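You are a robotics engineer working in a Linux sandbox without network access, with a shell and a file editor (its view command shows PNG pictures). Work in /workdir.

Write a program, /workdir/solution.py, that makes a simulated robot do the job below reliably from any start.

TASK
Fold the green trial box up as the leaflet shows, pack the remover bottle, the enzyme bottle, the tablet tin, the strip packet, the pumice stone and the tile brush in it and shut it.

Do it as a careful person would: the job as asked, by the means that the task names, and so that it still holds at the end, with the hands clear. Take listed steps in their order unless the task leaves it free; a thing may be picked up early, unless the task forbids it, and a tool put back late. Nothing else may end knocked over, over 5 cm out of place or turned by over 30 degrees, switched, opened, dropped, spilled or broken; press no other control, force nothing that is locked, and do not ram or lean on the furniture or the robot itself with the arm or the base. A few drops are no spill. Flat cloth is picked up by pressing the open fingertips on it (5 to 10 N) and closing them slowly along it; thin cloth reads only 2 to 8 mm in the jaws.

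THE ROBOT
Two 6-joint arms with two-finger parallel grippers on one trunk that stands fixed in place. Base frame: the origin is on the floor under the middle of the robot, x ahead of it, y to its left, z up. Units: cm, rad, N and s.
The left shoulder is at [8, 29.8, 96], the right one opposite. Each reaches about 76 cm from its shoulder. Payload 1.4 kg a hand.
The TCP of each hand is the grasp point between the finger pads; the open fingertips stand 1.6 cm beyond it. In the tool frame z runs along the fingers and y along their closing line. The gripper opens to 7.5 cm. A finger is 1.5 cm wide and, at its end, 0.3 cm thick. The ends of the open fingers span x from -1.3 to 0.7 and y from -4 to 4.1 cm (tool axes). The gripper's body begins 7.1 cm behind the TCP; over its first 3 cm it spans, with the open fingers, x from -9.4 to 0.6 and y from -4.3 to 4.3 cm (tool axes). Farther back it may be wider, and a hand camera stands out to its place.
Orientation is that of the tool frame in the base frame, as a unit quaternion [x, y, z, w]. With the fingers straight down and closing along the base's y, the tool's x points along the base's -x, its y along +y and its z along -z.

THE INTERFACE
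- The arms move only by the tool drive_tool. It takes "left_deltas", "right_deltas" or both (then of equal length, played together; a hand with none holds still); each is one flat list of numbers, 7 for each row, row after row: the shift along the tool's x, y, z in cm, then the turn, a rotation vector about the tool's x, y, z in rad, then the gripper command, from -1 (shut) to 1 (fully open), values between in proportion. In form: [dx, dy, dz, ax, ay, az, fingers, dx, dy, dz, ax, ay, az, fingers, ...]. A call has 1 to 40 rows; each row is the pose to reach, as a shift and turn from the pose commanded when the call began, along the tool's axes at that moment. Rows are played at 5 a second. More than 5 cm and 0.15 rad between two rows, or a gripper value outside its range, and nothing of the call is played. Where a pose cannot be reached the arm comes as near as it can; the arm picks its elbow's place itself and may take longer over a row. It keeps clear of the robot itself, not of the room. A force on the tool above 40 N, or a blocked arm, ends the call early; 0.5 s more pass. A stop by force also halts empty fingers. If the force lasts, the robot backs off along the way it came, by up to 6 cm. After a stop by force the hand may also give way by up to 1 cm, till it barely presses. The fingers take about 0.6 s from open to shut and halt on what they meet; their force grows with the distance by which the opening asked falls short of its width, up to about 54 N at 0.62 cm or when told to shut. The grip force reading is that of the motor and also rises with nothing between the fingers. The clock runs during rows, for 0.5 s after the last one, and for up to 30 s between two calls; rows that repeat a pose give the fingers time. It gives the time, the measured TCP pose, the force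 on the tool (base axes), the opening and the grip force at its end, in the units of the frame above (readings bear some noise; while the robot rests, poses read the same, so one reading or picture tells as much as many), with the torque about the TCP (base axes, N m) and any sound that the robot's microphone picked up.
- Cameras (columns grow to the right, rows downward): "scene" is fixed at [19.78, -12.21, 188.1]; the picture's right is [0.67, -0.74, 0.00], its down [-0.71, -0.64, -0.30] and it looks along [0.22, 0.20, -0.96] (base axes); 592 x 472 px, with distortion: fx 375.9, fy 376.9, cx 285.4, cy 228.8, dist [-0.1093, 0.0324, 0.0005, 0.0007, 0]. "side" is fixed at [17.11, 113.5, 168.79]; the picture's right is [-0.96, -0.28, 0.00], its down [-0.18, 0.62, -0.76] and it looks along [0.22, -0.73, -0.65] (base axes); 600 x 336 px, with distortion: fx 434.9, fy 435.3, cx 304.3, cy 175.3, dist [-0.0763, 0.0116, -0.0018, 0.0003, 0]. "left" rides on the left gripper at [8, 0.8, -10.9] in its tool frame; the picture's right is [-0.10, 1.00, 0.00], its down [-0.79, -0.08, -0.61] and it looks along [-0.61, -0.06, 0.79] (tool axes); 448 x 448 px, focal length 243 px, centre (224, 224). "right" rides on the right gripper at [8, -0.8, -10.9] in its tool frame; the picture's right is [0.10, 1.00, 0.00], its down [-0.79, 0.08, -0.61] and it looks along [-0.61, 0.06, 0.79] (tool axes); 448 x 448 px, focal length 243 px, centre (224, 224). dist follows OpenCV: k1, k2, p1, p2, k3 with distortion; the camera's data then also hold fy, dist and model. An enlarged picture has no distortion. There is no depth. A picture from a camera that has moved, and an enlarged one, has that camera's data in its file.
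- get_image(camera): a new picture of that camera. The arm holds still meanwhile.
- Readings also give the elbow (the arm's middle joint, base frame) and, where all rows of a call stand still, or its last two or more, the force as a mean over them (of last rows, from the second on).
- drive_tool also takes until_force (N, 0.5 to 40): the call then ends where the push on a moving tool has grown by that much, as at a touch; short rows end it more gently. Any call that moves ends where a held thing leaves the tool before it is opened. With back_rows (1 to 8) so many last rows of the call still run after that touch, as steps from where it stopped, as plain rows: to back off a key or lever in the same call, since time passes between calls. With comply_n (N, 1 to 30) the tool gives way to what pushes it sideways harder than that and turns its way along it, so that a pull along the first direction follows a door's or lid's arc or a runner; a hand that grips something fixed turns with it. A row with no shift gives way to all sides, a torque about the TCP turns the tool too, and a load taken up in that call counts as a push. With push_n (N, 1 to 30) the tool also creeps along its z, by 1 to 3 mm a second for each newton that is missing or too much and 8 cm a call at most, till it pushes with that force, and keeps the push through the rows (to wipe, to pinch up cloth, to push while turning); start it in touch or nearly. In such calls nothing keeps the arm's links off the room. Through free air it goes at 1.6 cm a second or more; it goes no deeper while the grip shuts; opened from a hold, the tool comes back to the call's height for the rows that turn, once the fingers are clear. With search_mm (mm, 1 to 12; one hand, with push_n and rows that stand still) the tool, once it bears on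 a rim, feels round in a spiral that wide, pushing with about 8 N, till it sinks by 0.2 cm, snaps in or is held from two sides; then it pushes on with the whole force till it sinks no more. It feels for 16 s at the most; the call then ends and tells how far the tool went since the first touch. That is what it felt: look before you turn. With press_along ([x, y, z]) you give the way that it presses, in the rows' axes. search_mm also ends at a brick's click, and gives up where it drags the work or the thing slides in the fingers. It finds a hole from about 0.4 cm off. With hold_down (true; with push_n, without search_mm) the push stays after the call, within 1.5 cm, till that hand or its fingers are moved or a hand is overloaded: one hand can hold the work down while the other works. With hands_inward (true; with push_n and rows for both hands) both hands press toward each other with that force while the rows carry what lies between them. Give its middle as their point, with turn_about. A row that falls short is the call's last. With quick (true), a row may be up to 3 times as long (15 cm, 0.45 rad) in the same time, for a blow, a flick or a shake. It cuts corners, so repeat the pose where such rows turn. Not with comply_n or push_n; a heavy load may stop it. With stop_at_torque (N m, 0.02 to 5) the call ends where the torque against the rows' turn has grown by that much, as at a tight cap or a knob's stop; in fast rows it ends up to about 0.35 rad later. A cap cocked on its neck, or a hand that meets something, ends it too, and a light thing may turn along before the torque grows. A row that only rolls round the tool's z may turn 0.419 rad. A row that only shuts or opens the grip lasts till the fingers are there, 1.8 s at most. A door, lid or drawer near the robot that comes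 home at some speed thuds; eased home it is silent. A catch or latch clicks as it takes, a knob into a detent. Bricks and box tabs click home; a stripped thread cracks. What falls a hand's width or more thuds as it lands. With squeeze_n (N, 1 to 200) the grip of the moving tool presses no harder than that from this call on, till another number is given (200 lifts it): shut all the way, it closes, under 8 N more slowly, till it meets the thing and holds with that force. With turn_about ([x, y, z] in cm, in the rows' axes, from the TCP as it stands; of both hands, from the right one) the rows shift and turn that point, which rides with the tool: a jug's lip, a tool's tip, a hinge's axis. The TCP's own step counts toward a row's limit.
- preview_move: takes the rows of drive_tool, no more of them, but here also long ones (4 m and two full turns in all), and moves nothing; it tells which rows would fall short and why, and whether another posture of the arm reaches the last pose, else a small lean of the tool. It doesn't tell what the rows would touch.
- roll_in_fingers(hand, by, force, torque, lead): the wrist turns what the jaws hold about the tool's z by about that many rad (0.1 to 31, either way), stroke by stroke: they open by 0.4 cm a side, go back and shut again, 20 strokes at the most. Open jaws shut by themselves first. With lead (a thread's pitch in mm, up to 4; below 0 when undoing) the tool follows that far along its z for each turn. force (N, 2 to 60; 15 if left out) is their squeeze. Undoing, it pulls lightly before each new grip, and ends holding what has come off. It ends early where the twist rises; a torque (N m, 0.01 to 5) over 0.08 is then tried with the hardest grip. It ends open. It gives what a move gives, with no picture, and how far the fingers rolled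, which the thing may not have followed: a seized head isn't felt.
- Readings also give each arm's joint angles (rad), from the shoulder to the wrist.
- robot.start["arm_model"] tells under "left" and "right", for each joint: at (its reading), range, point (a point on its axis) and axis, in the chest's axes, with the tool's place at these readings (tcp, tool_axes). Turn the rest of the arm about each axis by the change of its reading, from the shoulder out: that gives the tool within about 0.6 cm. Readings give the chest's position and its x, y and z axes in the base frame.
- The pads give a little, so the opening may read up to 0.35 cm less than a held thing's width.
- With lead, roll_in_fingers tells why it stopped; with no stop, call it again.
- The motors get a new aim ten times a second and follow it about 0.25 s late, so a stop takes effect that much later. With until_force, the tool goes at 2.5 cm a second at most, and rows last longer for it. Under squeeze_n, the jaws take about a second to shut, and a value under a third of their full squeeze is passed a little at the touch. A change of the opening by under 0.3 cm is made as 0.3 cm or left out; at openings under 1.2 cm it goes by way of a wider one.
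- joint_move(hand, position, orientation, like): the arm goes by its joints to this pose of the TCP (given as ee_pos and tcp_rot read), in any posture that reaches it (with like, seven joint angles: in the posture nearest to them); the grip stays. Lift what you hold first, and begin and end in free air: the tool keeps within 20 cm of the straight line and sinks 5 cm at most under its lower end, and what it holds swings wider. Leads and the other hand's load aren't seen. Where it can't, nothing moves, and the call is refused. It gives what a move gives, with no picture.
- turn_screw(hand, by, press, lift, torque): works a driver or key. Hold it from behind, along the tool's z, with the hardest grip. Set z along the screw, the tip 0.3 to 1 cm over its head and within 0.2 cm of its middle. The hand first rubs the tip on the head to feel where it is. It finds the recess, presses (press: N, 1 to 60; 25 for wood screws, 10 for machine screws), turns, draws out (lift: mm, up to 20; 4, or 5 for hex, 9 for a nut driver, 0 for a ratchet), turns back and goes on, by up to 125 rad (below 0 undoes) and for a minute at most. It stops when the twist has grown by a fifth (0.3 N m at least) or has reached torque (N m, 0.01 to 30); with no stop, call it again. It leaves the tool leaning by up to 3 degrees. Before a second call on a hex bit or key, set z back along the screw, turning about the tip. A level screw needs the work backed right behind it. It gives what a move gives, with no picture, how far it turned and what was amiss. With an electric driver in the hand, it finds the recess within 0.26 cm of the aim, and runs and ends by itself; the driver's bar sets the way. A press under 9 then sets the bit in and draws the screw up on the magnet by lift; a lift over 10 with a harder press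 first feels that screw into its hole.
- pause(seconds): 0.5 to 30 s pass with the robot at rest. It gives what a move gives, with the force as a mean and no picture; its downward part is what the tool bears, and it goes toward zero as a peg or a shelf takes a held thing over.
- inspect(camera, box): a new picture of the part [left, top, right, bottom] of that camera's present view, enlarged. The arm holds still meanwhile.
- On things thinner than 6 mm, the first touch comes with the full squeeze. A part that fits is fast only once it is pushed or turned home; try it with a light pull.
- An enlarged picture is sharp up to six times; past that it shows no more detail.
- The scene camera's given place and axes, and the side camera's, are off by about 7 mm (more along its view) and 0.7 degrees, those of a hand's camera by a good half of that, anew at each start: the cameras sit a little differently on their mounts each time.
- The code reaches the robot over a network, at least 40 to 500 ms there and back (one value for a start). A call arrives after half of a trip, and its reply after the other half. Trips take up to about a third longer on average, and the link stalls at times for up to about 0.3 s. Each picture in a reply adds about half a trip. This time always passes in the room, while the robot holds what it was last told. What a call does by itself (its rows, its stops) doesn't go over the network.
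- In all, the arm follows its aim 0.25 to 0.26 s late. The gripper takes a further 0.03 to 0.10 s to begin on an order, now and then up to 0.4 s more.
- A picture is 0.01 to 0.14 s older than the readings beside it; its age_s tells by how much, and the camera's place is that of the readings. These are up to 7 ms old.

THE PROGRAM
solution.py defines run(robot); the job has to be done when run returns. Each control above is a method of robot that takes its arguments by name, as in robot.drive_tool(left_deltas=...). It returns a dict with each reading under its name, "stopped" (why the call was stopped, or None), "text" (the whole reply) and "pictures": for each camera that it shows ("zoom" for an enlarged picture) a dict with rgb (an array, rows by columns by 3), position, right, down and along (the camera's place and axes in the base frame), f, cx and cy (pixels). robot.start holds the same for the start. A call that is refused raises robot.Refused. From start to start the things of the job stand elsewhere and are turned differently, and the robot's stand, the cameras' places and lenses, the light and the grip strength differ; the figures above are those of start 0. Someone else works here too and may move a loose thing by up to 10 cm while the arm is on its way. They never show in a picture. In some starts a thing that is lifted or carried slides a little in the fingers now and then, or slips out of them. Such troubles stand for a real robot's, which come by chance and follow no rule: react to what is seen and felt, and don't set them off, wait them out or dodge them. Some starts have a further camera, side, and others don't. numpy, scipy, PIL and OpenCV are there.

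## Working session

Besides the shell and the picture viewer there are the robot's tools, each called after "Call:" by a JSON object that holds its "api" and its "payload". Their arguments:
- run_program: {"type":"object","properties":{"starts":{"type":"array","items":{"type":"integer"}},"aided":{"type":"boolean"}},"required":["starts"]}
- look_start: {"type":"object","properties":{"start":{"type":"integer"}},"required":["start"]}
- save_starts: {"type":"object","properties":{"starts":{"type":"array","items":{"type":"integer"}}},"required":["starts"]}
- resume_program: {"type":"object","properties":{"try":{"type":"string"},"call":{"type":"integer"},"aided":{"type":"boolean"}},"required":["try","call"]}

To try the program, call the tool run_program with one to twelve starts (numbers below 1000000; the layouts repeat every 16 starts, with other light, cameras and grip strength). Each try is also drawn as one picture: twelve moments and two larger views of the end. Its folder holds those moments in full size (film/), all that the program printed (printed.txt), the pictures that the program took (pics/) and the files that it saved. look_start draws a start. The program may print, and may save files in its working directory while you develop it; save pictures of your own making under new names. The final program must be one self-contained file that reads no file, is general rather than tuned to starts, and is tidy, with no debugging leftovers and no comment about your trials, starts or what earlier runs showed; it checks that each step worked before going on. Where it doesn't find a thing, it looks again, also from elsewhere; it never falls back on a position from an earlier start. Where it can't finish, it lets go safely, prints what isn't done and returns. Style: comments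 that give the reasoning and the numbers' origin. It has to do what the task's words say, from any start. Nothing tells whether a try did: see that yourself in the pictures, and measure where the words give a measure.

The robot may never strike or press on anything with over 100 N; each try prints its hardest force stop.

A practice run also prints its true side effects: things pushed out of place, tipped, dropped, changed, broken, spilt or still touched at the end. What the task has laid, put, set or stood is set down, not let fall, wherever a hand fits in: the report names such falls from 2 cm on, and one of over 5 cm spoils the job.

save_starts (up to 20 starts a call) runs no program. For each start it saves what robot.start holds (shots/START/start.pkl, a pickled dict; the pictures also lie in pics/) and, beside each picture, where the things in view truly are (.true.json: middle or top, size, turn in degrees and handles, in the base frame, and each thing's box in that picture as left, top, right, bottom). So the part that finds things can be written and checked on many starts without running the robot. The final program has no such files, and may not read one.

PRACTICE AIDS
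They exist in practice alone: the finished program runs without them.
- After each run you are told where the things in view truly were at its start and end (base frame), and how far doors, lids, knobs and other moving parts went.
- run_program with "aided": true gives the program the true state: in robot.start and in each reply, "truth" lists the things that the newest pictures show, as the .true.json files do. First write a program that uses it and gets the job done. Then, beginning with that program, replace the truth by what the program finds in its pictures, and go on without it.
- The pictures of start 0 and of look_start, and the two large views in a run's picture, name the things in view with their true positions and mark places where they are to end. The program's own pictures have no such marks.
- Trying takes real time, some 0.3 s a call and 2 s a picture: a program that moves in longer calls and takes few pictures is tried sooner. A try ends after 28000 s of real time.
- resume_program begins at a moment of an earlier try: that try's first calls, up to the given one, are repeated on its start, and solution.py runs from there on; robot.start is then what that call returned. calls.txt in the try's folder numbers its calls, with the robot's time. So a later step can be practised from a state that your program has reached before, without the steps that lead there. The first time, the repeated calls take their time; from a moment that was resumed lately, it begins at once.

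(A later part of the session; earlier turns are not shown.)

```bash
cd /workdir && sed -n '/== stage 1/,$p' runs/061_start13/log.txt | grep -v "^order" | cut -c1-190 | sed 's/np.float64//g; s/array//g' | head -190
```

```text
STEP == stage 1 @63 t129 12:32
first -1 second at [39.97  0.34] 5 work [39.97  0.34]
STEP fold the near @63 t129 12:32
PLAN raise the near side -6.0 2.1
side left [-10.15   0.     0.  ] [ 0.21  0.74 -0.64] [ 0.23 -0.67 -0.71]
  hold right [ 6. -6.  0.] [-0.73 -0.66 -0.23] [ 5.98 -5.06 22.26]
  observe 0 ['scene', 'left'] 186 [1. 1.] [0.07 0.08] [] [-0.08  0.05] -0.2
  [68 t171] est [41.49  2.92] -32.4 {} err [-0.1  -0.01  0.81] TRUE 
  down [-0.4   0.06  0.  ] level -0.13
  [71] pried: near=9
    sweep 45 more 0.0 [ 0.01  0.22 -0.01] [-3.   3.8 -2.1]
    sweep 56 more -0.9 [-0.02  0.17  0.03] [-3.8  4.4  1.5]
    sweep 54 more -1.2 [ 0.02  0.13 -0.02] [-4.1  5.3  2.2]
    sweep 72 more 0.8 [-0.1   0.14  0.31] [-2.8  3.3 -2.7]
    sweep 91 more -0.5 [0.01 0.06 0.4 ] [-3.1  4.1  1.8]
    sweep 103 more -2.0 [ 0.06 -0.04  0.26] [-4.2  3.6  3.2]
    sweep 113 more -2.0 [ 0.07 -0.06  0.16] [-4.1  2.6  3.1]
    sweep 125 more -2.0 [ 0.08 -0.07  0.12] [-3.4  2.7  3.1]
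    sweep 130 more -2.0 [ 0.01 -0.01  0.01] [-2.1  2.3  2.6]
  overbent 11 145 [-0.09  0.17  0.18] [-7.29  5.35 13.78]
  overbent 14 150 [ 0.08  0.14 -0.14] [-5.7   4.32 13.19]
  overbent 17 156 [ 0.34  0.28 -0.46] [-4.59  3.    7.34]
  [86] overbent: near=158 nBE=-68 nFE=-68
  observe 0 ['scene', 'left', 'right'] 286 [0.99 0.47 1.  ] [0.08 0.08] [83.2] [0.16 0.  ] 0.2
  [91 t219] est [41.65  2.93] -32.2 {'near': 93} err [0.03 0.09 1.04] TRUE near=94 nBE=-37 nFE=-37
STEP move the blank @91 t219 12:35
PLAN move the blank 0.0 4.0
  observe 0 ['scene', 'left'] 214 [0.72 0.93] [0.08 0.09] [] [ 0.34 -0.44] 0.7
  [95 t228] VISBAD ['pose'] [41.99  2.49] -31.5 {} err [ 0.55 -0.1   1.74] TRUE near=94 nBE=-37 nFE=-37
  gripped left [-10.15   0.     3.4 ] 0.21
  observe 0 ['scene', 'left'] 202 [1. 1.] [0.04 0.1 ] [] [ 0.66 -0.57] -1.9
  [100 t237] est [40.62 -0.23] 3.1 {} err [0.06 0.09 0.33] TRUE near=89 nBE=-37 nFE=-37
STEP fold the far @100 t237 12:36
PLAN raise the far side -3.3 1.6
side left [10.15  3.5   0.  ] [-0.21  0.74 -0.64] [-0.23 -0.67 -0.71]
  hold right [-2. -6.  0.] [-0.04 -0.46  0.07] [-5.89 -1.69 24.39]
  observe 0 ['scene', 'left'] 182 [0.95 0.82] [0.05 0.18] [] [0.  0.2] 0.1
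  [106 t259] est [40.63 -0.02] 3.2 {} err [0.08 0.3  0.41] TRUE near=89 nFE=-37
  down [-0.73  0.17  0.  ] level -0.19
  [109] pried: near=89 nFE=-37
STOP stopped in row 3 (left hand): the force on the tool passed its limit at 40 N (the readings are from after the stop); the commanded pose is now the measured one [] [('left', ([-0.5,
Trouble while trying to fold the far: stopped in row 3 (left hand): the force on the tool passed its limit at 40 N (the readings are from after the stop); the commanded pose is now the measu
TROUBLE stopped in row 3 (left hand): the force on the tool passed its limit at 40 N (the readings are from after the stop); the commanded pose is now the measured one
realign [ 1. -6. -1. 11. 15.  9.]
  observe 0 ['scene'] 235 [0.97] [0.08 0.13] [0.39] [-0.01 -0.19] -0.1
  observe 1 ['scene', 'side'] 401 [0.98 0.98] [0.06 0.09] [21.88] [-0.07 -0.23] -0.2
  [116 t285] est [40.56 -0.25] 3.0 {'far': 1} err [-0.    0.08  0.18] TRUE 
STEP fold the far @116 t285 12:38
PLAN raise the far side -3.3 1.6
side left [10.15  3.5   0.  ] [-0.21  0.74 -0.64] [-0.23 -0.67 -0.71]
  hold right [-2. -6.  0.] [ 0.32 -0.12  1.08] [0.35 0.01 0.81]
  observe 0 ['scene', 'left'] 182 [0.96 0.83] [0.05 0.17] [] [0.02 0.25] 0.1
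  [121 t301] est [40.58  0.  ] 3.1 {} err [0.03 0.33 0.3 ] TRUE near=89 nFE=-37
  down [-0.21  0.14  0.  ] level -0.36
  [124] pried: near=89 nFE=-37
    sweep 161 more 0.0 [-2.11  0.84  0.72] [ 2.6 -0.7 -0.6]
  overbent 11 178 [-4.88  2.07 -1.92] [3.29 1.01 6.18]
  [128] overbent: near=89
  observe 0 ['scene', 'left', 'right'] 278 [0.31 0.19 0.51] [0.1  0.24] [6.55] [ -8.37 -10.78] -7.5
  observe 1 ['scene', 'left', 'right', 'side'] 390 [0.25 0.59 0.64 0.66] [0.04 0.1 ] [69.82] [-2.96  0.34] -2.9
  observe 2 ['scene', 'left', 'right', 'side', 'left'] 509 [0.25 0.58 0.79 0.74 0.74] [0.03 0.13] [68.52] [-2.92  0.41] -2.7
  observe 3 ['scene', 'side'] 315 [0.56 0.63] [0.12 0.14] [4.58] [-6.75 -0.04] -0.0
  [140 t351] VISBAD ['pose'] [33.83 -0.03] 3.1 {'far': 46} err [1.27 0.07 3.29] TRUE 
Trouble while trying to fold the far: the box can't be made out
TROUBLE the box can't be made out
STOP None ['right hand out of reach, approached as far as the arm can: row 1 (row 1: joint 4 at its end (1 is at the shoulder); short by 1.1 cm and 0.052 rad)'] [('left', ([1.5, 1.5, 0.
realign [ -5. -25.  -8.  35.  -6.  -2.]
  observe 0 ['scene'] 211 [0.98] [0.08 0.12] [2.04] [ 0.12 -0.01] 0.8
  [143 t355] est [32.69 -0.11] 0.6 {'far': 43} err [ 0.12 -0.01  0.85] TRUE 
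STEP fold the far @143 t355 12:39
PLAN raise the far side -3.6 1.6
side right [10.15 -3.5   0.  ] [-0.21 -0.74 -0.64] [-0.23  0.67 -0.71]
  hold left [-2.  6.  0.] [-0.02  0.51 -0.08] [-5.64  1.89 25.91]
  observe 0 ['scene', 'right'] 200 [0.92 0.68] [0.07 0.19] [] [-0.01 -0.13] 0.1
  [148 t372] est [32.68 -0.24] 0.7 {} err [ 0.11 -0.14  0.95] TRUE near=89 nBE=-37
    sweep 76 more 0.0 [-0.27  0.39 -1.04] [ 2.2  0.9 -0.6]
    sweep 114 more -2.0 [-0.04 -0.02  0.1 ] [ 2.8  1.5 -0.9]
    sweep 149 more -2.0 [-0.86 -0.41  0.52] [ 2.3  0.4 -0.2]
  overbent 11 178 [-5.82 -2.64 -1.91] [ 0.19 -0.33  0.67]
  [154] overbent: near=89 nBE=-37 nFE=-37
  observe 0 ['scene', 'left', 'right'] 265 [0.95 1.   0.9 ] [0.05 0.15] [31.03] [-0.03  0.1 ] -0.2
  [159 t387] est [32.65 -0.14] 0.5 {'far': -1} err [ 0.08 -0.05  0.73] TRUE near=89 nBE=-37
STEP fold the far @159 t387 12:40
PLAN raise the far side -3.6 1.6
side right [10.15 -3.5   0.  ] [-0.21 -0.74 -0.64] [-0.23  0.67 -0.71]
  hold left [-2.  6.  0.] [-0.09  0.44 -0.03] [-5.11  1.9  23.34]
  observe 0 ['scene', 'right'] 199 [0.93 0.99] [0.06 0.17] [] [0.05 0.04] 0.2
  [165 t407] est [32.7 -0.1] 0.7 {} err [ 0.13 -0.    0.91] TRUE near=89 nBE=-37
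  down [-0.06 -0.2   0.  ] level -0.14
  [168] pried: far=6 near=89 nBE=-37
    sweep 36 more 0.0 [ 0.14 -0.42  0.1 ] [ 7.  -0.4 -2.6]
    sweep 46 more -0.3 [ 0.15 -0.37  0.15] [ 8.1 -0.9 -2.7]
    sweep 54 more -0.3 [ 0.15 -0.38  0.2 ] [ 7.6 -0.6 -1.6]
    sweep 63 more -0.1 [ 0.2  -0.34  0.39] [ 6.2 -1.3 -0.6]
    sweep 71 more 0.1 [ 0.22 -0.38  0.64] [ 6.6 -2.1 -0.1]
    sweep 79 more 0.3 [ 0.13 -0.34  0.65] [ 6.6 -1.3  1.2]
    sweep 89 more 0.7 [ 0.01 -0.3   0.58] [ 5.1 -1.8  0.9]
    sweep 109 more 0.6 [-0.2  -0.3   0.58] [ 4.7 -0.4  1.8]
    sweep 125 more -1.2 [-0.31 -0.25  0.45] [3.8 0.2 2.4]
    sweep 125 more -2.0 [ 0.04  0.01 -0.06] [ 2.  -1.1  4.8]
    sweep 134 more -0.4 [ 0.03 -0.   -0.03] [ 3.1 -1.   4.2]
  overbent 11 145 [ 0.07 -0.13  0.25] [7.41 0.04 8.61]
  overbent 14 152 [-0.24 -0.18 -0.16] [ 5.71 -1.56 14.16]
  [184] overbent: far=159 fBE=-73 fFE=-73 near=89 nBE=-37
  observe 0 ['scene', 'left', 'right'] 288 [0.96 1.   0.81] [0.05 0.14] [62.57] [ 0.   -0.13] -0.6
  [189 t455] est [32.7  -0.22] 0.1 {'far': 95} err [ 0.14 -0.13  0.28] TRUE far=95 fBE=-40 fFE=-41 near=89 nBE=-37
STEP move the blank @189 t455 12:43
PLAN move the blank -0.4 7.2
  observe 0 ['scene', 'left'] 208 [0.87 0.71] [0.05 0.13] [] [-0.08  0.36] 0.1
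  [193 t469] est [32.63  0.13] 0.2 {} err [0.06 0.23 0.37] TRUE far=95 fBE=-40 fFE=-41 near=89
  gripped left [10.15  0.    3.4 ] 0.21
  observe 0 ['scene', 'left'] 224 [0.89 0.71] [0.05 0.13] [] [-0.39 -0.12] 0.0
  [198 t478] est [39.57  0.22] 5.0 {} err [0.03 0.24 0.23] TRUE far=90 fBE=-40 fFE=-40 near=89
STEP == stage 2 @198 t478 12:44
STEP fold the far back ear @198 t478 12:44
PLAN fold the far back ear -2.3 2.1
  hold right [  0. -14.   0.] [-0.21 -0.01  0.19] [ 0.39 -0.52 16.76]
ear far back ear [-0.34 -0.94  0.  ] [ 0.  0. -1.] [0, 0, 0]
  observe 0 ['scene', 'left'] 140 [0.94 0.86] [0.07 0.15] [] [ 0.12 -0.24] 0.1
  [204 t497] est [39.7  -0.02] 5.1 {} err [ 0.13 -0.01  0.3 ] TRUE fBE=-40 fFE=-40 nFE=-37
  at [ 0.98 -0.44  0.39] [-1.72  1.1   0.54]
  [206] held: far=88 fBE=-40 fFE=-40 nFE=-37
  observe 0 ['scene', 'left'] 144 [0.93 0.85] [0.07 0.17] [0.01] [ 0.01 -0.13] -0.0
  observe 1 ['scene', 'left', 'side'] 274 [0.94 0.85 0.9 ] [0.05 0.14] [8.14] [-0.13 -0.09] -0.3
  [210 t506] est [39.56 -0.11] 4.8 {'fBE': -38} err [-0.01 -0.09  0.03] TRUE fBE=-40 fFE=-40 nFE=-37
STEP fold the far back ear @210 t506 12:45
PLAN fold the far back ear -2.2 2.4
ear far back ear [-0.34 -0.94  0.  ] [ 0.  0. -1.] [0, 0, 0]
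  observe 0 ['scene', 'left'] 148 [0.95 0.6 ] [0.07 0.15] [] [0.14 0.05] 0.2
  [213 t510] est [39.71 -0.06] 5.0 {} err [ 0.14 -0.05  0.2 ] TRUE far=88 fBE=-40 fFE=-40 nFE=-37
  at [ 0.73 -0.19  0.22] [-2.19  1.38  0.84]
  [215] held: far=84 fBE=154 fFE=-40 nFE=-37
  observe 0 ['scene', 'left'] 145 [0.94 0.83] [0.08 0.12] [7.97] [ 0.04 -0.02] 0.3
  [218 t520] est [39.74 -0.07] 5.3 {'fBE': 87} err [ 0.17 -0.07  0.51] TRUE fBE=86 fFE=-40 nFE=-37
STEP fold the near back ear @218 t520 12:45
PLAN fold the near back ear -2.7 1.8
ear near back ear [ 0.36  0.79 -0.5 ] [-0.06 -0.51 -0.86] [(0.07), 0, 0]
  observe 0 ['scene', 'left'] 193 [0.9  0.61] [0.08 0.1 ] [] [-0.2   0.05] -0.4
  [221 t529] est [39.54 -0.03] 4.9 {} err [-0.03 -0.    0.15] TRUE fFE=-40 near=89 nBE=-37 nFE=-37
  at [-6.76  6.02  2.36] [-2.67 15.09 32.66]
  [223] held: fFE=-40 near=82 nBE=-35
  observe 0 ['scene', 'left'] 191 [0.95 0.79] [0.09 0.08] [14.49] [-0.21  0.02] -0.4
  [226 t540] est [39.33 -0.01] 4.5 {'nBE': -37} err [-0.24  0.03 -0.29] TRUE fFE=-40 near=82 nBE=-38 nFE=-37
STEP fold the near back ear @226 t540 12:46
PLAN fold the near back ear -3.8 1.3
ear near back ear [ 0.07  0.87 -0.5 ] [ 0.12 -0.5  -0.86] [0, 0, (0.07)]
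  observe 0 ['scene', 'left'] 238 [0.89 0.8 ] [0.07 0.09] [] [ 0.1  -0.02] 0.2
  [229 t543] est [39.43 -0.03] 4.7 {} err [-0.13  0.   -0.1 ] TRUE fFE=-40 near=82 nBE=-38 nFE=-37
  at [-0.51  0.22 -0.21] [-0.86  1.75  1.12]
  [231] held: fBE=86 fFE=-40 near=86 nBE=153
  observe 0 ['scene', 'left'] 173 [0.98 0.91] [0.07 0.12] [0.76] [0.23 0.03] 0.5
  observe 1 ['scene', 'left', 'side'] 300 [0.98 0.92 0.9 ] [0.05 0.1 ] [0.38] [0.14 0.02] 0.2
  observe 2 ['scene', 'left', 'side', 'left'] 370 [0.98 0.93 0.91 0.94] [0.05 0.09] [12.43] [0.14 0.02] 0.3
  [237 t561] est [39.57 -0.01] 5.0 {'nBE': 90} err [0.   0.01 0.22] TRUE far=83 fFE=-40 near=85 nBE=86 nFE=-37
STEP fold the far front ear @237 t561 12:47
PLAN fold the far front ear -2.0 1.8
  hold left [ 0. 14.  0.] [-0.26  0.2   0.02] [ 0.73  0.44 16.42]
ear far front ear [0. 1. 0.] [-0.14  0.   -0.99] [0, 0, 0]
  observe 0 ['scene', 'right'] 175 [0.96 0.91] [0.06 0.11] [] [0.09 0.1 ] 0.0
  [243 t577] est [39.66  0.08] 5.0 {} err [0.1  0.1  0.24] TRUE fBE=86 fFE=-40 nBE=86
  at [0.85 0.49 0.27] [-2.39 -1.44  0.29]
  [245] held: far=83 fBE=86 fFE=-41 nBE=86
  observe 0 ['scene', 'right'] 142 [0.98 0.57] [0.06 0.1 ] [14.95] [-0.02  0.02] 0.0
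  [248 t587] VISBAD ['far front ear'] [39.63  0.1 ] 5.0 {'fFE': 93} err [0.08 0.12 0.26] TRUE fBE=86 fFE=-41 nBE=86
STEP fold the far front ear @248 t587 12:48
PLAN fold the far front ear -2.2 1.2
ear far front ear [0. 1. 0.] [ 0.  0. -1.] [(0.0), 0, 0]
  observe 0 ['scene', 'right'] 155 [0.88 0.93] [0.06 0.2 ] [] [ 0.08 -0.07] 0.2
  observe 1 ['scene', 'right', 'side'] 231 [0.93 0.96 0.78] [0.05 0.11] [] [-0.01  0.03] 0.0
  [252 t591] est [39.63  0.13] 5.1 {} err [0.07 0.15 0.29] TRUE far=83 fBE=86 fFE=-41 nBE=86
  at [0.68 0.16 0.21] [-1.83 -1.73  0.54]
  [254] held: far=82 fBE=86 fFE=155 nBE=86
  observe 0 ['scene', 'right'] 144 [0.99 0.69] [0.06 0.09] [10.82] [ 0.01 -0.1 ] -0.0
  [257 t602] est [39.64  0.03] 5.0 {'fFE': 86} err [0.08 0.05 0.24] TRUE fBE=86 fFE=87 nBE=86
STEP fold the near front ear @257 t602 12:49
PLAN fold the near front ear -2.7 1.8
ear near front ear [ 0.36 -0.79 -0.5 ] [-0.06  0.51 -0.86] [(0.07), 0, 0]
  observe 0 ['scene', 'right'] 152 [0.91 0.81] [0.07 0.13] [] [-0.12  0.28] -0.3
  [261 t612] est [39.52  0.31] 4.8 {} err [-0.02  0.34 -0.03] TRUE fBE=86 near=85 nBE=86 nFE=-37
  at [-6.88 -6.03  2.69] [  1.31 -12.94  25.07]
  [263] held: fBE=86 near=80 nBE=86 nFE=-36
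  observe 0 ['scene', 'right'] 163 [0.93 0.99] [0.06 0.13] [15.04] [ 0.03 -0.23] 0.2
  [266 t623] est [39.55  0.08] 5.0 {'nFE': -30} err [-0.    0.21  0.19] TRUE fBE=86 near=89 nBE=86 nFE=-30
STEP fold the near front ear @266 t623 12:49
PLAN fold the near front ear -2.7 1.8
ear near front ear [ 0.36 -0.79 -0.5 ] [-0.06  0.51 -0.86] [(0.07), 0, 0]
  observe 0 ['scene', 'right'] 158 [0.89 0.98] [0.06 0.11] [] [-0.03  0.01] 0.0
  [269 t626] est [39.52  0.09] 5.0 {} err [-0.03  0.21  0.21] TRUE fBE=86 near=89 nBE=86 nFE=-30
  at [-0.77 -0.18 -0.2 ] [ 1.76 -0.4   0.35]
  [271] held: fBE=86 near=87 nBE=86 nFE=153
```

```bash
cd /workdir && cat > lg.sh <<'E'
#!/bin/bash
# lg.sh RUN_START [from-pattern] [to-pattern] : compact log
sed -n "/${2:-== stage 1}/,/${3:-^took}/p" /workdir/runs/${1%_*}_start${1#*_}/log.txt | grep -v "^order\|^Trouble while" | sed 's/np.float64//g; s/np.float32//g; s/array//g; s/  */ /g; s/\[ /[/g; s/(the readings are from after the stop)//; s/; the commanded pose is now the measured one//' | cut -c1-${W:-170}
E
chmod +x lg.sh; ./lg.sh 061_13 "271\] held" | grep -v "^ observe 0\|^PLAN take\|^grasp" 
```

```text
 [271] held: fBE=86 near=87 nBE=86 nFE=153
 [274 t636] est [39.61 -0.12] 5.0 {'nFE': 84} err [0.04 -0. 0.16] TRUE fBE=86 nBE=86 nFE=86
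STEP == stage 3 @274 t636 12:50
PLAN right the far side -2.8 0.7
 hold left [0. 4. 0.] [-0.24 0.08 -0.15] [-0.36 -0.11 18.25]
 [281 t658] est [39.71 -0.07] 5.1 {} err [0.14 0.04 0.31] TRUE far=82 fBE=86 fFE=87 near=85 nBE=86 nFE=86
 nudged [-0.59 -0.25 -0.55]
 [283] nudged: far=92 fBE=86 fFE=80 near=85 nBE=86
PLAN right the near side -1.9 1.6
 hold left [0. 4. 0.] [-0.46 0.41 -0.25] [-0.29 0.62 18.07]
 [291 t685] est [39.2 0.19] 4.3 {} err [-0.34 0.34 -0.51] TRUE far=92 fBE=86 fFE=80 near=85 nBE=86 nFE=85
 nudged [0.47 0.15 -0.01]
 [293] nudged: far=92 fBE=86 near=92 nBE=86 nFE=85
STEP fold the front @294 t691 12:52
PLAN raise the front -2.1 2.3
front [-2.5 -20.29 0. ] [-1. 0. -0.] [0. 0.71 -0.71]
 [297 t697] est [39.41 -0.01] 4.5 {} err [-0.14 0.12 -0.24] TRUE far=92 fBE=86 nBE=86 nFE=85
 down [-0.26 -0.12 0. ] level -0.05
 [300] pried: far=90 fBE=86 nBE=86 nFE=85
 under [0.18 0.2 0.61] [2.35 -3.81 -1.26]
 up [-0.06 0.31 0.27]
 [304] held: far=86 fBE=86 front=90 inner=3 nBE=85 nFE=90 top=5
 [307 t721] est [39.6 -0.07] 4.8 {'front': 50} err [0.04 0.05 0.01] TRUE far=86 fBE=86 front=48 near=90 nBE=85
STEP == stage 4 @307 t721 12:53
STEP roll the inner wall over @307 t721 12:53
PLAN roll the inner wall over -2.5 1.1
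 hold left [0. 7.5 0. ] [-0.7 0.5 -0.34] [-1.49 1.64 20.16]
 [313 t734] est [39.59 -0.06] 4.8 {} err [0.03 0.05 0.02] TRUE far=86 fBE=86 front=48 near=90 nBE=85
 shut [-0.14 -9.01 1.84] 1.49 [-1.2 -3.86 2.29] 0
 [316] shut: fBE=86 fFE=90 front=90 inner=105 nBE=85 nFE=90 top=76
 # 317 ['heard:click, click']
 drag [-0.15 -9. 1.13] 1.66 [2.07 1.2 11.16] 2
 pressed [-0.33 -9.04 5.42] [1.71 0.34 20.82] 2
 observe 1 ['scene', 'right', 'side'] 333 [0.94 1. 1. ] [0.07 0.05] [2.69] [-0.06 0. ] -0.1
 [323 t756] VISBAD ['front'] [39.53 -0.06] 4.7 {'front': 99} err [-0.04 0.06 -0.07] TRUE fBE=86 fFE=90 front=90 inner=99 nBE=85 nFE=90 top=80
STEP == stage 5 @323 t756 12:55
STEP fold the back @323 t756 12:55
PLAN tip the tray -0.4 3.9
tip left [0. -8.8 2.2] 85
 [328 t769] est [39.61 -0.08] 4.9 {} err [0.05 0.04 0.08] TRUE far=90 fFE=90 front=90 inner=99 near=90 nBE=85 nFE=90 top=80
 wall left [-0.04 0.11 -0.31] 0.88
 [332] tipped: back=81 far=90 fFE=90 front=90 inner=99 near=90 nFE=90 top=82
 [336 t795] est [39.75 -0.2 ] 5.4 {'back': 28} err [0.09 0.01 0.59] TRUE far=90 fFE=90 front=90 inner=100 near=90 nBE=85 nFE=90 top=80
STEP == stage 6 @336 t795 12:56
STEP fold the far wing @336 t795 12:56
 [340 t807] est [39.73 -0.2 ] 5.4 {} err [0.07 0.02 0.62] TRUE far=90 fBE=86 fFE=90 front=90 inner=100 near=90 nFE=90 top=80
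 wall right [-0.08 -0.04 -0.18] 0.88
 observe 1 ['scene', 'side'] 269 [0.99 1. ] [0.08 0.1 ] [219.49] [0.01 -0.12] -0.5
 [344 t816] est [40.53 -4.22] 28.7 {'back': 25} err [0.09 0.42 -0.13] TRUE far=90 fBE=86 fFE=90 front=90 inner=100 near=90 nFE=90 top=81
PLAN fold the far wing 0.0 7.6
 pinched 0.19 [-0.11 0.22 0.87]
 [349] held: fFE=90 fwing=147 flap=-19 front=90 inner=99 nFE=90 top=81
 [352 t840] est [40.4 -4.07] 29.1 {'fwing': 85} err [0.09 0.47 0.27] TRUE far=90 fFE=90 fwing=84 flap=-7 front=90 inner=99 nFE=90 top=81
STEP fold the near wing @352 t840 12:58
 [354 t840] est [40.39 -4.08] 29.1 {'back': 24} err [0.07 0.47 0.28] TRUE far=90 fFE=90 fwing=84 flap=-7 front=90 inner=99 nFE=90 top=81
PLAN fold the near wing 0.0 5.5
 pinched 0.21 [-0.13 -0.04 0.84]
 [359] held: fFE=90 flap=-19 front=90 inner=99 nFE=90 nwing=145 top=82
 [362 t869] est [40.16 -3.69] 29.2 {'nwing': 90} err [0.05 0.7 0.45] TRUE far=90 fFE=90 front=90 inner=98 nFE=90 nwing=83 top=82
STEP fold the flap @362 t869 13:00
 [365 t880] est [39.65 2.02] 6.0 {'back': 21} err [0.08 0.04 0.19] TRUE far=90 fBE=86 fFE=90 front=90 inner=98 near=90 nFE=90 top=82
PLAN fold the flap -0.8 2.8
 pinched 0.21 [0.04 1.26 -0.33]
 [369] held: fFE=90 flap=124 front=90 inner=98 lid=2 nFE=90 nwing=83 top=82
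 observe 1 ['scene', 'left', 'side'] 382 [0.94 0.85 0.99] [0.07 0.1 ] [17.07] [-0.17 0.13] 0.6
 [373 t902] est [39.48 2.15] 6.6 {'flap': 72} err [-0.01 -0.13 0.78] TRUE far=90 fFE=90 flap=68 front=90 inner=98 near=90 nFE=90 top=82
STEP move the box @373 t902 13:02
 [378 t913] est [40.91 -1.03] 10.0 {'back': 21} err [0.14 -0.03 0.18] TRUE far=90 fBE=86 fFE=90 front=90 inner=97 near=90 nFE=90 top=82
STEP == stage 7 @378 t913 13:03
STEP pack the remover bottle @378 t913 13:03
 item remover bottle 0 [0. 0.] -30
 [380] item err [-0.79 -7.72] -39 z 75.1 tilt 0 in box [-6.68 -42.08]
 item remover bottle 0.92 [-0.81 7.74] 11
 [380] item err [-0.4 0.05] 3 z 75.1 tilt 0 in box [-6.68 -42.08]
 item remover bottle 0.93 [0.2 -0. ] -2
 [382] item err [-0.2 0.05] 0 z 75.1 tilt 0 in box [-6.68 -42.08]
 took 4.18 [-0.34 0.13 -0.07] [-0.23 0.18 -0. ]
 [388 t933] est [40.93 -1.18] 9.7 {} err [0.14 -0.18 -0.04] TRUE back=23 fFE=90 front=90 inner=97 near=90 nBE=85 nFE=90 top=82
 set 4.18 [0.1 -0.1 -0.05] [-0.02 0.21 -0. ] [-1.08 -0.15 6.26]
 item remover bottle 0.8 [-0.1 0.1] 0
 [392] item err [-0.06 0.1 ] 0 z 75.4 tilt 0 in box [-5.9 -2.56]
 [394 t940] est [40.89 -1. ] 9.9 {} err [0.13 0. 0.08] TRUE far=90 fFE=90 front=90 inner=97 near=90 nBE=85 nFE=90 top=82
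STEP pack the enzyme bottle @394 t940 13:04
 item enzyme bottle 0.9 [-0.2 0.3] 1
 [396] item err [-0.08 -0.09] 1 z 75.1 tilt 0 in box [-20.02 -26.74]
 took 4.18 [-0.02 0.03 -0.33] [0.03 -0.49 -0. ]
 [402 t959] est [40.94 -0.94] 10.1 {} err [0.19 0.05 0.27] TRUE far=90 fFE=90 front=90 inner=97 near=90 nBE=85 nFE=90 top=82
 set 4.18 [-0.26 0.16 -0.41] [-0.09 -0.16 -0. ] [-0.09 0.35 5.42]
 item enzyme bottle 0.68 [-0.2 -0.05] 0
 [406] item err [0.14 -0.11] 1 z 75.4 tilt 0 in box [-0.51 -2.94]
 [408 t966] est [40.88 -0.98] 9.9 {} err [0.12 0.03 0.09] TRUE far=90 fBE=86 fFE=90 front=90 inner=97 near=90 nFE=90 top=82
STEP pack the tablet tin @408 t966 13:05
 item tablet tin 0.96 [-0.1 -0.1] 0
 [410] item err [-0.28 0.05] -47 z 75.1 tilt 0 in box [8.02 -26.16]
 took 5.09 [0.01 -0.02 -0.29] [-0.01 -0.21 -0. ]
 [416 t983] est [40.96 -1.16] 9.8 {} err [0.17 -0.17 0.03] TRUE far=90 fBE=86 fFE=90 front=90 inner=97 near=90 nFE=90 top=82
 set 5.09 [-0.15 0.24 -0.25] [-0.01 -0.1 -0. ] [0.21 0.94 5.9 ]
 item tablet tin 0.79 [0.1 -0. ] 0
 [420] item err [-0.27 -0.14] 53 z 75.4 tilt 0 in box [5.37 -4.67]
 [422 t990] est [40.94 -0.97] 9.9 {} err [0.08 0.04 0.12] TRUE far=89 fBE=86 fFE=90 front=90 inner=97 near=90 nFE=90 top=82
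STEP pack the strip packet @422 t990 13:06
 item strip packet 0.94 [-0.2 0.1] 1
 [425] item err [-0.06 -0.11] 1 z 75.0 tilt 0 in box [-3.11 49.56]
 took 3.3 [-0.12 0.08 -0.28] [-0.35 0. -0. ]
 [431 t1015] est [41. -0.79] 9.8 {} err [0.18 0.21 0.02] TRUE back=23 fBE=86 front=90 inner=97 near=90 nBE=85 nFE=90 top=82
 set 3.3 [0.11 -0.25 -0.39] [-0.04 0.12 -0. ] [-0.31 0.37 6.3 ]
 item strip packet 0.95 [-0.1 -0.25] 0
 [435] item err [0.18 -0.06] 1 z 75.3 tilt 0 in box [-4.38 5.31]
 observe 1 ['scene', 'left', 'side'] 465 [0.97 0.95 0.95] [0.05 0.08] [] [-0.1 -0.2] 0.3
 [438 t1023] est [40.9 -0.99] 10.1 {} err [0.04 0.03 0.35] TRUE back=23 fBE=86 front=90 inner=97 near=90 nBE=85 nFE=90 top=82
STEP pack the pumice stone @438 t1023 13:07
 item pumice stone 0.97 [-0.1 0.48] 0
 [440] item err [-0.22 -0.19] 1 z 75.1 tilt 0 in box [12.74 43.79]
 took 3.34 [-0.03 0. -0.14] [-0.26 -0.04 -0. ]
 [446 t1043] est [40.92 -1.01] 9.8 {} err [0.06 0.01 0.01] TRUE back=23 far=89 fBE=86 fFE=90 front=90 inner=97 nBE=85 top=82
 set 3.34 [0.11 -0.12 -0.09] [-0.27 0.17 -0. ] [-3.32 1.04 4.42]
TROUBLE the left arm can't reach [46.6 0.9 83. ]
 [451 t1056] est [40.91 -0.92] 9.8 {} err [0.06 0.1 0.03] TRUE fwing=84 flap=68 nwing=83
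STEP pack the pumice stone @451 t1056 13:08
 item pumice stone 0 [0. 0.] 0
 [453] item err [6.17 42.67] 45 z 75.4 tilt 0 in box [5.51 0.95]
 item pumice stone 0.0 [-8.98 12.02] -172
 [453] item err [21.01 40.45] 53 z 75.4 tilt 0 in box [5.51 0.95]
 seen scene pumice stone 0.58 [93.8 41.4] -88
 seen scene pumice stone 0.45 [66.25 -61.3 ] -178
 seen side pumice stone 0.4 [20. 61.32] -93
 seen side pumice stone 0.31 [20.03 21.82] -79
 seen left pumice stone 0.71 [47.31 77.45] -117
 item pumice stone 0.26 [-1.3 1.41] -5
 [462] item err [14.72 75.66] 49 z 75.4 tilt 0 in box [5.51 0.95]
 item pumice stone 0.29 [3.05 3.99] -146
 [462] item err [14.26 70.62] 89 z 75.4 tilt 0 in box [5.51 0.95]
 seen scene pumice stone 0.58 [93.8 41.6] -88
 seen scene pumice stone 0.49 [94.25 -18.05] -88
 seen side pumice stone 0.4 [20. 61.32] -93
 seen side pumice stone 0.33 [20.01 -6.15] -88
 seen left pumice stone 0.62 [47.43 77.55] -117
 seen left pumice stone 0.1 [20.01 26.71] -108
 seen right pumice stone 0.01 [20.13 -22.78] -112
 seen right pumice stone 0.03 [20.19 -58.34] -71
 seen left pumice stone 0.4 [63.98 77.42] -118
 seen left pumice stone 0.35 [20.02 36.37] -76
 seen right pumice stone 0.34 [20.05 -29.83] -68
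 seen right pumice stone 0.53 [70.24 -61.48] -178
TROUBLE the pumice stone isn't to be found
 [489 t1166] est [40.89 -0.92] 9.8 {} err [0.04 0.1 0.01] TRUE fwing=84 flap=68 nwing=83
EXC ['run:5', 'play:92', 'pack:102', 'persist:9', '<lambda>:102', 'packed:172'] KeyError('pumice stone')
took 2658 s, cpu 100 calls,real,robot: {'drive_tool': [268.0, 2173.0, 1143.0], 'get_image': [132.0, 168.0, 0.0], 'inspect': [85.0, 159.0, 0.0], 'pause': [2.0, 46.0, 21.0]
```

```bash
cd /workdir && ./lg.sh 061_11 "fold the near" | grep -v "^ observe 0\|^PLAN take\|^grasp\|^PLAN raise" | head -60; echo ======; ./lg.sh 061_6 "fold the far" | grep -v "^ observe 0\|^PLAN take\|^grasp\|^ sweep" 
```

```text
STEP fold the near @93 t216 12:35
side right [-10.15 -3.5 -0. ] [0.21 -0.74 -0.64] [0.23 0.67 -0.71]
 hold left [2. 6. 0.] [-0.35 0.08 -0.38] [4.95 2.71 20.92]
 [99 t235] est [52.54 4. ] 22.2 {} err [0.01 -0.06 0.08] TRUE 
 down [-0.95 -0.15 0. ] level 0.22
 [102] pried: 
STOP stopped in row 23 (right hand): the arm was blocked (hand on something outside) [] [('left', ([4.01, 2.96, 22.57]), (5.0), (11.2)), ('right', ([-6.62, -3.51, -3.82])
TROUBLE stopped in row 23 (right hand): the arm was blocked (hand on something outside)
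realign [-5. -13. 2. -3. 1. 5.]
 observe 1 ['scene', 'left', 'side'] 431 [1. 1. 1.] [0.06 0.06] [23.17] [0.05 -0.13] 0.0
 [111 t271] est [52.59 3.87] 22.2 {'near': 0} err [0.01 -0.2 0.1 ] TRUE 
STEP fold the near @111 t271 12:36
side right [-10.15 -3.5 -0. ] [0.21 -0.74 -0.64] [0.23 0.67 -0.71]
 hold left [2. 6. 0.] [0.2 0.06 0.33] [-2.95 1.43 -0.03]
 [116 t289] est [52.56 4.04] 22.4 {} err [0.05 -0.03 0.25] TRUE 
 down [-0.69 -0.3 0. ] level 0.23
 [119] pried: 
 sweep 140 more 0.0 [1.92 -0.2 1.62] [-1.9 -0.7 -0.1]
 overbent 11 175 [1.92 -1.14 -1.74] [-2.48 -0.28 0.73]
 [123] overbent: 
 observe 1 ['scene', 'left', 'right', 'side'] 471 [1. 0.97 1. 1. ] [0.06 0.07] [8.81] [2.48 1.88] 5.0
 [129 t316] est [55.04 5.92] 27.4 {'near': 1} err [0.11 -0.1 0.29] TRUE 
STEP fold the near @129 t316 12:38
side right [-10.15 -3.5 -0. ] [0.21 -0.74 -0.64] [0.23 0.67 -0.71]
 hold left [2. 6. 0.] [-0.2 -0.45 0.51] [-3.3 0.96 0.2 ]
 [135 t339] est [54.94 5.91] 27.2 {} err [0.02 -0.06 0.04] TRUE 
 down [-0.3 -0.13 0. ] level 0.25
 [138] pried: 
 sweep 137 more 0.0 [2.07 -0.48 1.91] [-3.3 -1.5 1.1]
 overbent 11 175 [2.01 -1.61 -1.78] [-3.41 -1.74 2.09]
 [142] overbent: 
 [147 t366] est [56.74 7.24] 29.6 {'near': 4} err [0.43 -0.15 0.44] TRUE 
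STEP fold the near @147 t366 12:39
side right [-10.15 -3.5 -0. ] [0.21 -0.74 -0.64] [0.23 0.67 -0.71]
 hold left [2. 6. 0.] [-0.5 -0.69 0.44] [-3.02 0.76 -0.01]
 [153 t388] est [56.35 7.15] 28.9 {} err [0.04 -0.04 -0.26] TRUE 
 down [-0.42 -0.07 0. ] level 0.27
 [156] pried: 
 sweep 138 more 0.0 [2.02 -0.8 1.85] [-2.8 -1.9 0.2]
 overbent 11 176 [2.02 -1.35 -1.8 ] [-4.02 -2.19 2.54]
 [160] overbent: 
 observe 1 ['scene', 'left', 'right', 'side'] 447 [1. 1. 0.94 0.98] [0.07 0.06] [29.89] [4.09 3.1 ] 6.2
 [166 t414] est [60.44 10.25] 35.1 {'near': 3} err [0.26 -0.08 -0.03] TRUE 
FAILED 1 couldn't fold the near ['fold_sides:66', 'crease:26', 'persist:22']
took 782 s, cpu 46 calls,real,robot: {'drive_tool': [94.0, 596.0, 435.0], 'get_image': [52.0, 75.0, 0.0], 'inspect': [22.0, 54.0, 0.0], 'joint_move': [2.0, 4.0, 2.0]}
======
STEP fold the far @96 t228 12:35
PLAN raise the far side -4.4 1.4
side left [10.15 7. 0. ] [-0.21 0.74 -0.64] [-0.23 -0.67 -0.71]
 hold right [-2. -2. 0.] [-0.22 -0.49 -0.1 ] [-4.75 -3.79 24.52]
 [101 t245] est [30.03 -1.44] 14.8 {} err [-0.09 -0. -0.02] TRUE 
 down [-0.24 0.15 0. ] level -0.01
 [104] pried: far=9
 overbent 11 149 [-0.38 0.22 0.1 ] [4.18 4.08 15.66]
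 overbent 14 155 [-0.74 0.27 -0.26] [6.21 2.71 15.32]
 [119] overbent: far=157 fBE=-60 fFE=-66
 [124 t292] est [29.8 -1.34] 15.5 {'far': 91} err [-0.28 0.16 0.69] TRUE far=94 fBE=-33 fFE=-36
STEP move the blank @124 t292 12:37
PLAN move the blank -0.4 2.6
 [128 t301] est [29.97 -1.44] 14.9 {} err [-0.15 0.01 0.09] TRUE far=94 fBE=-33 fFE=-36
 gripped left [10.15 0. 3.4 ] 0.2
 [133 t311] est [37.63 1. ] 6.2 {} err [-0.2 -0.03 -0.61] TRUE far=90 fBE=-33 fFE=-35
STEP fold the near @133 t311 12:38
PLAN raise the near side -17.0 -0.2
side right [-10.15 -7. -0. ] [0.14 -0.74 -0.65] [0.15 0.67 -0.73]
 hold left [2. 6. 0.] [-1.11 -0. -0.06] [5.43 -0.3 21.75]
 [138 t330] est [37.66 1.03] 6.2 {} err [-0.17 -0. -0.59] TRUE far=90 fBE=-33
STOP None ["right hand out of reach, approached as far as the arm can: row 4 (row 4: the arm would meet the robot's body; short by 0.4 cm and 0.0 rad)"] [('left', ([5.6, 
 down [-0.54 -0.36 0. ] level 0.46
 [141] pried: far=90 fBE=-33
 overbent 11 156 [3.15 -0.64 0.77] [-1.31 -0.2 0.43]
 [146] overbent: far=90 fBE=-33 fFE=-35
 [151 t365] est [37.71 1.01] 6.2 {'near': 8} err [-0.02 -0.04 -0.6 ] TRUE far=90 fBE=-33
STEP fold the near @151 t365 12:40
PLAN raise the near side -16.2 -0.1
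side right [-10.15 -7. -0. ] [0.14 -0.74 -0.65] [0.15 0.67 -0.73]
 hold left [2. 6. 0.] [-1.02 0. -0.11] [5.19 -0.33 22.58]
realign [5.62 10.78 7.36 9.34 4.7 9.97]
 [157 t376] est [37.61 1.04] 6.5 {} err [-0.11 -0. -0.27] TRUE far=90 fBE=-33
STOP None ["right hand out of reach, approached as far as the arm can: row 8 (row 8: the arm would meet the robot's body; short by 0.9 cm and 0.035 rad)"] [('left', ([5.1
 down [-0.67 -0.39 0. ] level -0.26
 overbent 11 163 [2.96 -0.88 -0.24] [-1.59 0.16 0.72]
 [163] overbent: far=90 fBE=-33 fFE=-35
 [168 t405] est [37.73 1.06] 6.4 {'near': 5} err [0.01 0. -0.36] TRUE far=90 fBE=-33
STEP fold the near @168 t405 12:41
PLAN raise the near side -15.7 -0.1
side right [-10.15 -7. -0. ] [0.14 -0.74 -0.65] [0.15 0.67 -0.73]
 hold left [2. 6. 0.] [-1.06 0.07 -0.11] [5.04 0.15 23.49]
realign [3.36 13.28 5.94 -2.1 0.33 7.62]
 [174 t415] est [37.62 1.06] 6.5 {} err [-0.1 0.02 -0.25] TRUE far=90 fBE=-33
STOP None ["right hand out of reach, approached as far as the arm can: row 7 (row 7: the arm would meet the robot's body; short by 0.3 cm and 0.017 rad)"] [('left', ([5.3
 down [-0.54 -0.4 0. ] level -0.23
 [177] pried: far=90 fBE=-33 near=11
 overbent 11 143 [0.23 0.68 0.59] [-7.4 -2.22 11.29]
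 overbent 14 146 [0.41 0.72 0.44] [-6.18 1.08 10.26]
 overbent 17 147 [0.48 0.68 0.39] [-7.73 2.24 9.35]
 [190] overbent: far=90 fBE=-33 near=154 nFE=-54
 [195 t461] est [37.83 1.05] 7.1 {'near': 90} err [0. -0. 0.27] TRUE far=90 fBE=-33 near=91 nBE=-28 nFE=-28
STEP == stage 2 @195 t461 12:43
STEP fold the far back ear @195 t461 12:43
PLAN fold the far back ear -2.3 2.3
realign [-2.49 2.89 -7.05 0.28 -1.38 4.41]
 hold right [0. -14. 0.] [-0.34 -0.21 0. ] [0.07 0.42 15.44]
ear far back ear [-0.34 -0.94 0. ] [0. 0. -1.] [0, 0, 0]
 [202 t481] est [37.83 0.82] 6.9 {} err [-0.03 -0.24 0.11] TRUE fBE=-33 fFE=-34 nFE=-28
 at [0.98 -0.8 0.36] [-1.46 0.96 0.38]
 [204] held: far=82 fBE=-34 fFE=-33 nFE=-28
 observe 1 ['scene', 'left', 'side'] 147 [1. 0.92 0.88] [0.1 0.09] [2.12] [0.13 -0.01] 0.4
 [208 t490] est [37.95 0.81] 7.3 {'fBE': -32} err [0.1 -0.26 0.54] TRUE fBE=-34 fFE=-33 nFE=-28
STEP fold the far back ear @208 t490 12:44
PLAN fold the far back ear -2.3 1.5
ear far back ear [-0.34 -0.94 0. ] [0. 0. -1.] [0, 0, 0]
 [211 t494] est [38.16 0.78] 7.7 {} err [0.3 -0.32 0.9 ] TRUE far=82 fBE=-34 fFE=-33 nFE=-28
 at [0.65 -0.3 0.27] [-2.04 1.62 0.78]
 [213] held: far=82 fBE=159 fFE=-33 nFE=-28
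 [216 t504] est [38.17 0.85] 7.6 {'fBE': 89} err [0.32 -0.24 0.83] TRUE fBE=89 fFE=-33 nFE=-28
STEP fold the near back ear @216 t504 12:45
PLAN fold the near back ear -3.7 1.4
ear near back ear [0.07 0.87 -0.5 ] [0.12 -0.5 -0.86] [0, 0, (0.07)]
 [219 t512] est [37.78 1.06] 7.1 {} err [-0.04 0.01 0.32] TRUE fFE=-33 nBE=-28 nFE=-28
STOP stopped in row 5 (left hand): the force on the tool passed its limit at 54 N  [] [('left', ([-0.4, 4.1, 11.4]), (16.6), (1.9)), ('right', ([-1.2, -1.1, 6.4]), (16.6)
TROUBLE stopped in row 5 (left hand): the force on the tool passed its limit at 54 N 
realign [-3. 8. 4. 0. 17. 2.]
 observe 1 ['scene', 'side'] 257 [0.89 0.85] [0.08 0.08] [2.14] [0.05 -0. ] 0.1
 [227 t532] est [37.83 1.06] 7.3 {'nBE': -26} err [0.01 0. 0.47] TRUE nFE=-28
STEP fold the near back ear @227 t532 12:46
PLAN fold the near back ear -5.8 1.2
 hold right [0. -14. 0.] [0.19 0.18 0.9 ] [0.25 0.3 0.87]
ear near back ear [0. 0.87 -0.5 ] [0. -0.5 -0.87] [(0.0), (0.07), (0.17)]
 [232 t548] est [37.33 1.06] 6.1 {} err [-0.49 0.06 -0.67] TRUE fFE=-33 near=79 nBE=-22 nFE=-28
 at [-0.68 0.12 -0.27] [-0.91 1.03 0.59]
 [234] held: fFE=-12 near=92 nBE=3 nFE=-28
 observe 1 ['scene', 'left', 'side'] 282 [0.98 0.85 0.89] [0.11 0.08] [1.75] [2.71 -0.96] -5.1
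 observe 2 ['scene', 'left', 'side', 'left'] 312 [0.99 0.9 0.89 1. ] [0.1 0.08] [1.68] [2.87 -1. ] -4.7
 [240 t566] VISBAD ['near back ear'] [40.21 0.06] 1.5 {'nBE': 15} err [0.08 -0.19 0.67] TRUE far=82 fFE=-24 near=92 nBE=3 nFE=-28
STEP fold the near back ear @240 t566 12:47
PLAN fold the near back ear -2.7 1.7
ear near back ear [0.36 0.79 -0.5 ] [-0.06 -0.51 -0.86] [(0.07), 0, 0]
 [243 t573] est [40.13 0.21] 1.3 {} err [0.01 -0.03 0.47] TRUE fFE=-24 near=92 nBE=3 nFE=-28
 at [-1.21 0.29 -0.3 ] [-1.19 1.3 0.58]
 [245] held: fBE=89 near=92 nBE=35 nFE=-28
 [248 t583] VISBAD ['near back ear'] [41.63 -4.55] 5.3 {'nBE': 36} err [0.13 -0.01 0.55] TRUE near=92 nBE=21 nFE=-28
STEP fold the near back ear @248 t583 12:47
PLAN fold the near back ear -3.5 1.1
ear near back ear [0.36 0.79 -0.5 ] [-0.06 -0.51 -0.86] [(0.07), 0, 0]
 [251 t586] est [41.51 -4.57] 5.1 {} err [0. -0.01 0.28] TRUE fFE=-2 near=92 nBE=21 nFE=-28
 at [-0.87 0.5 -0.26] [-1.72 2.41 0.7 ]
 [253] held: fBE=89 near=92 nBE=60 nFE=-28
 [256 t596] est [42.15 -8.7 ] 6.9 {'nBE': 36} err [0.36 -0.08 1.06] TRUE far=82 near=92 nBE=32 nFE=-28
FAILED 2 couldn't fold the near back ear ['fold_ears:74', 'crease:26', 'persist:22']
took 1232 s, cpu 52 calls,real,robot: {'drive_tool': [139.0, 900.0, 568.0], 'get_image': [73.0, 99.0, 0.0], 'inspect': [40.0, 81.0, 0.0], 'pause': [4.0, 84.0, 43.0], 'joi
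```

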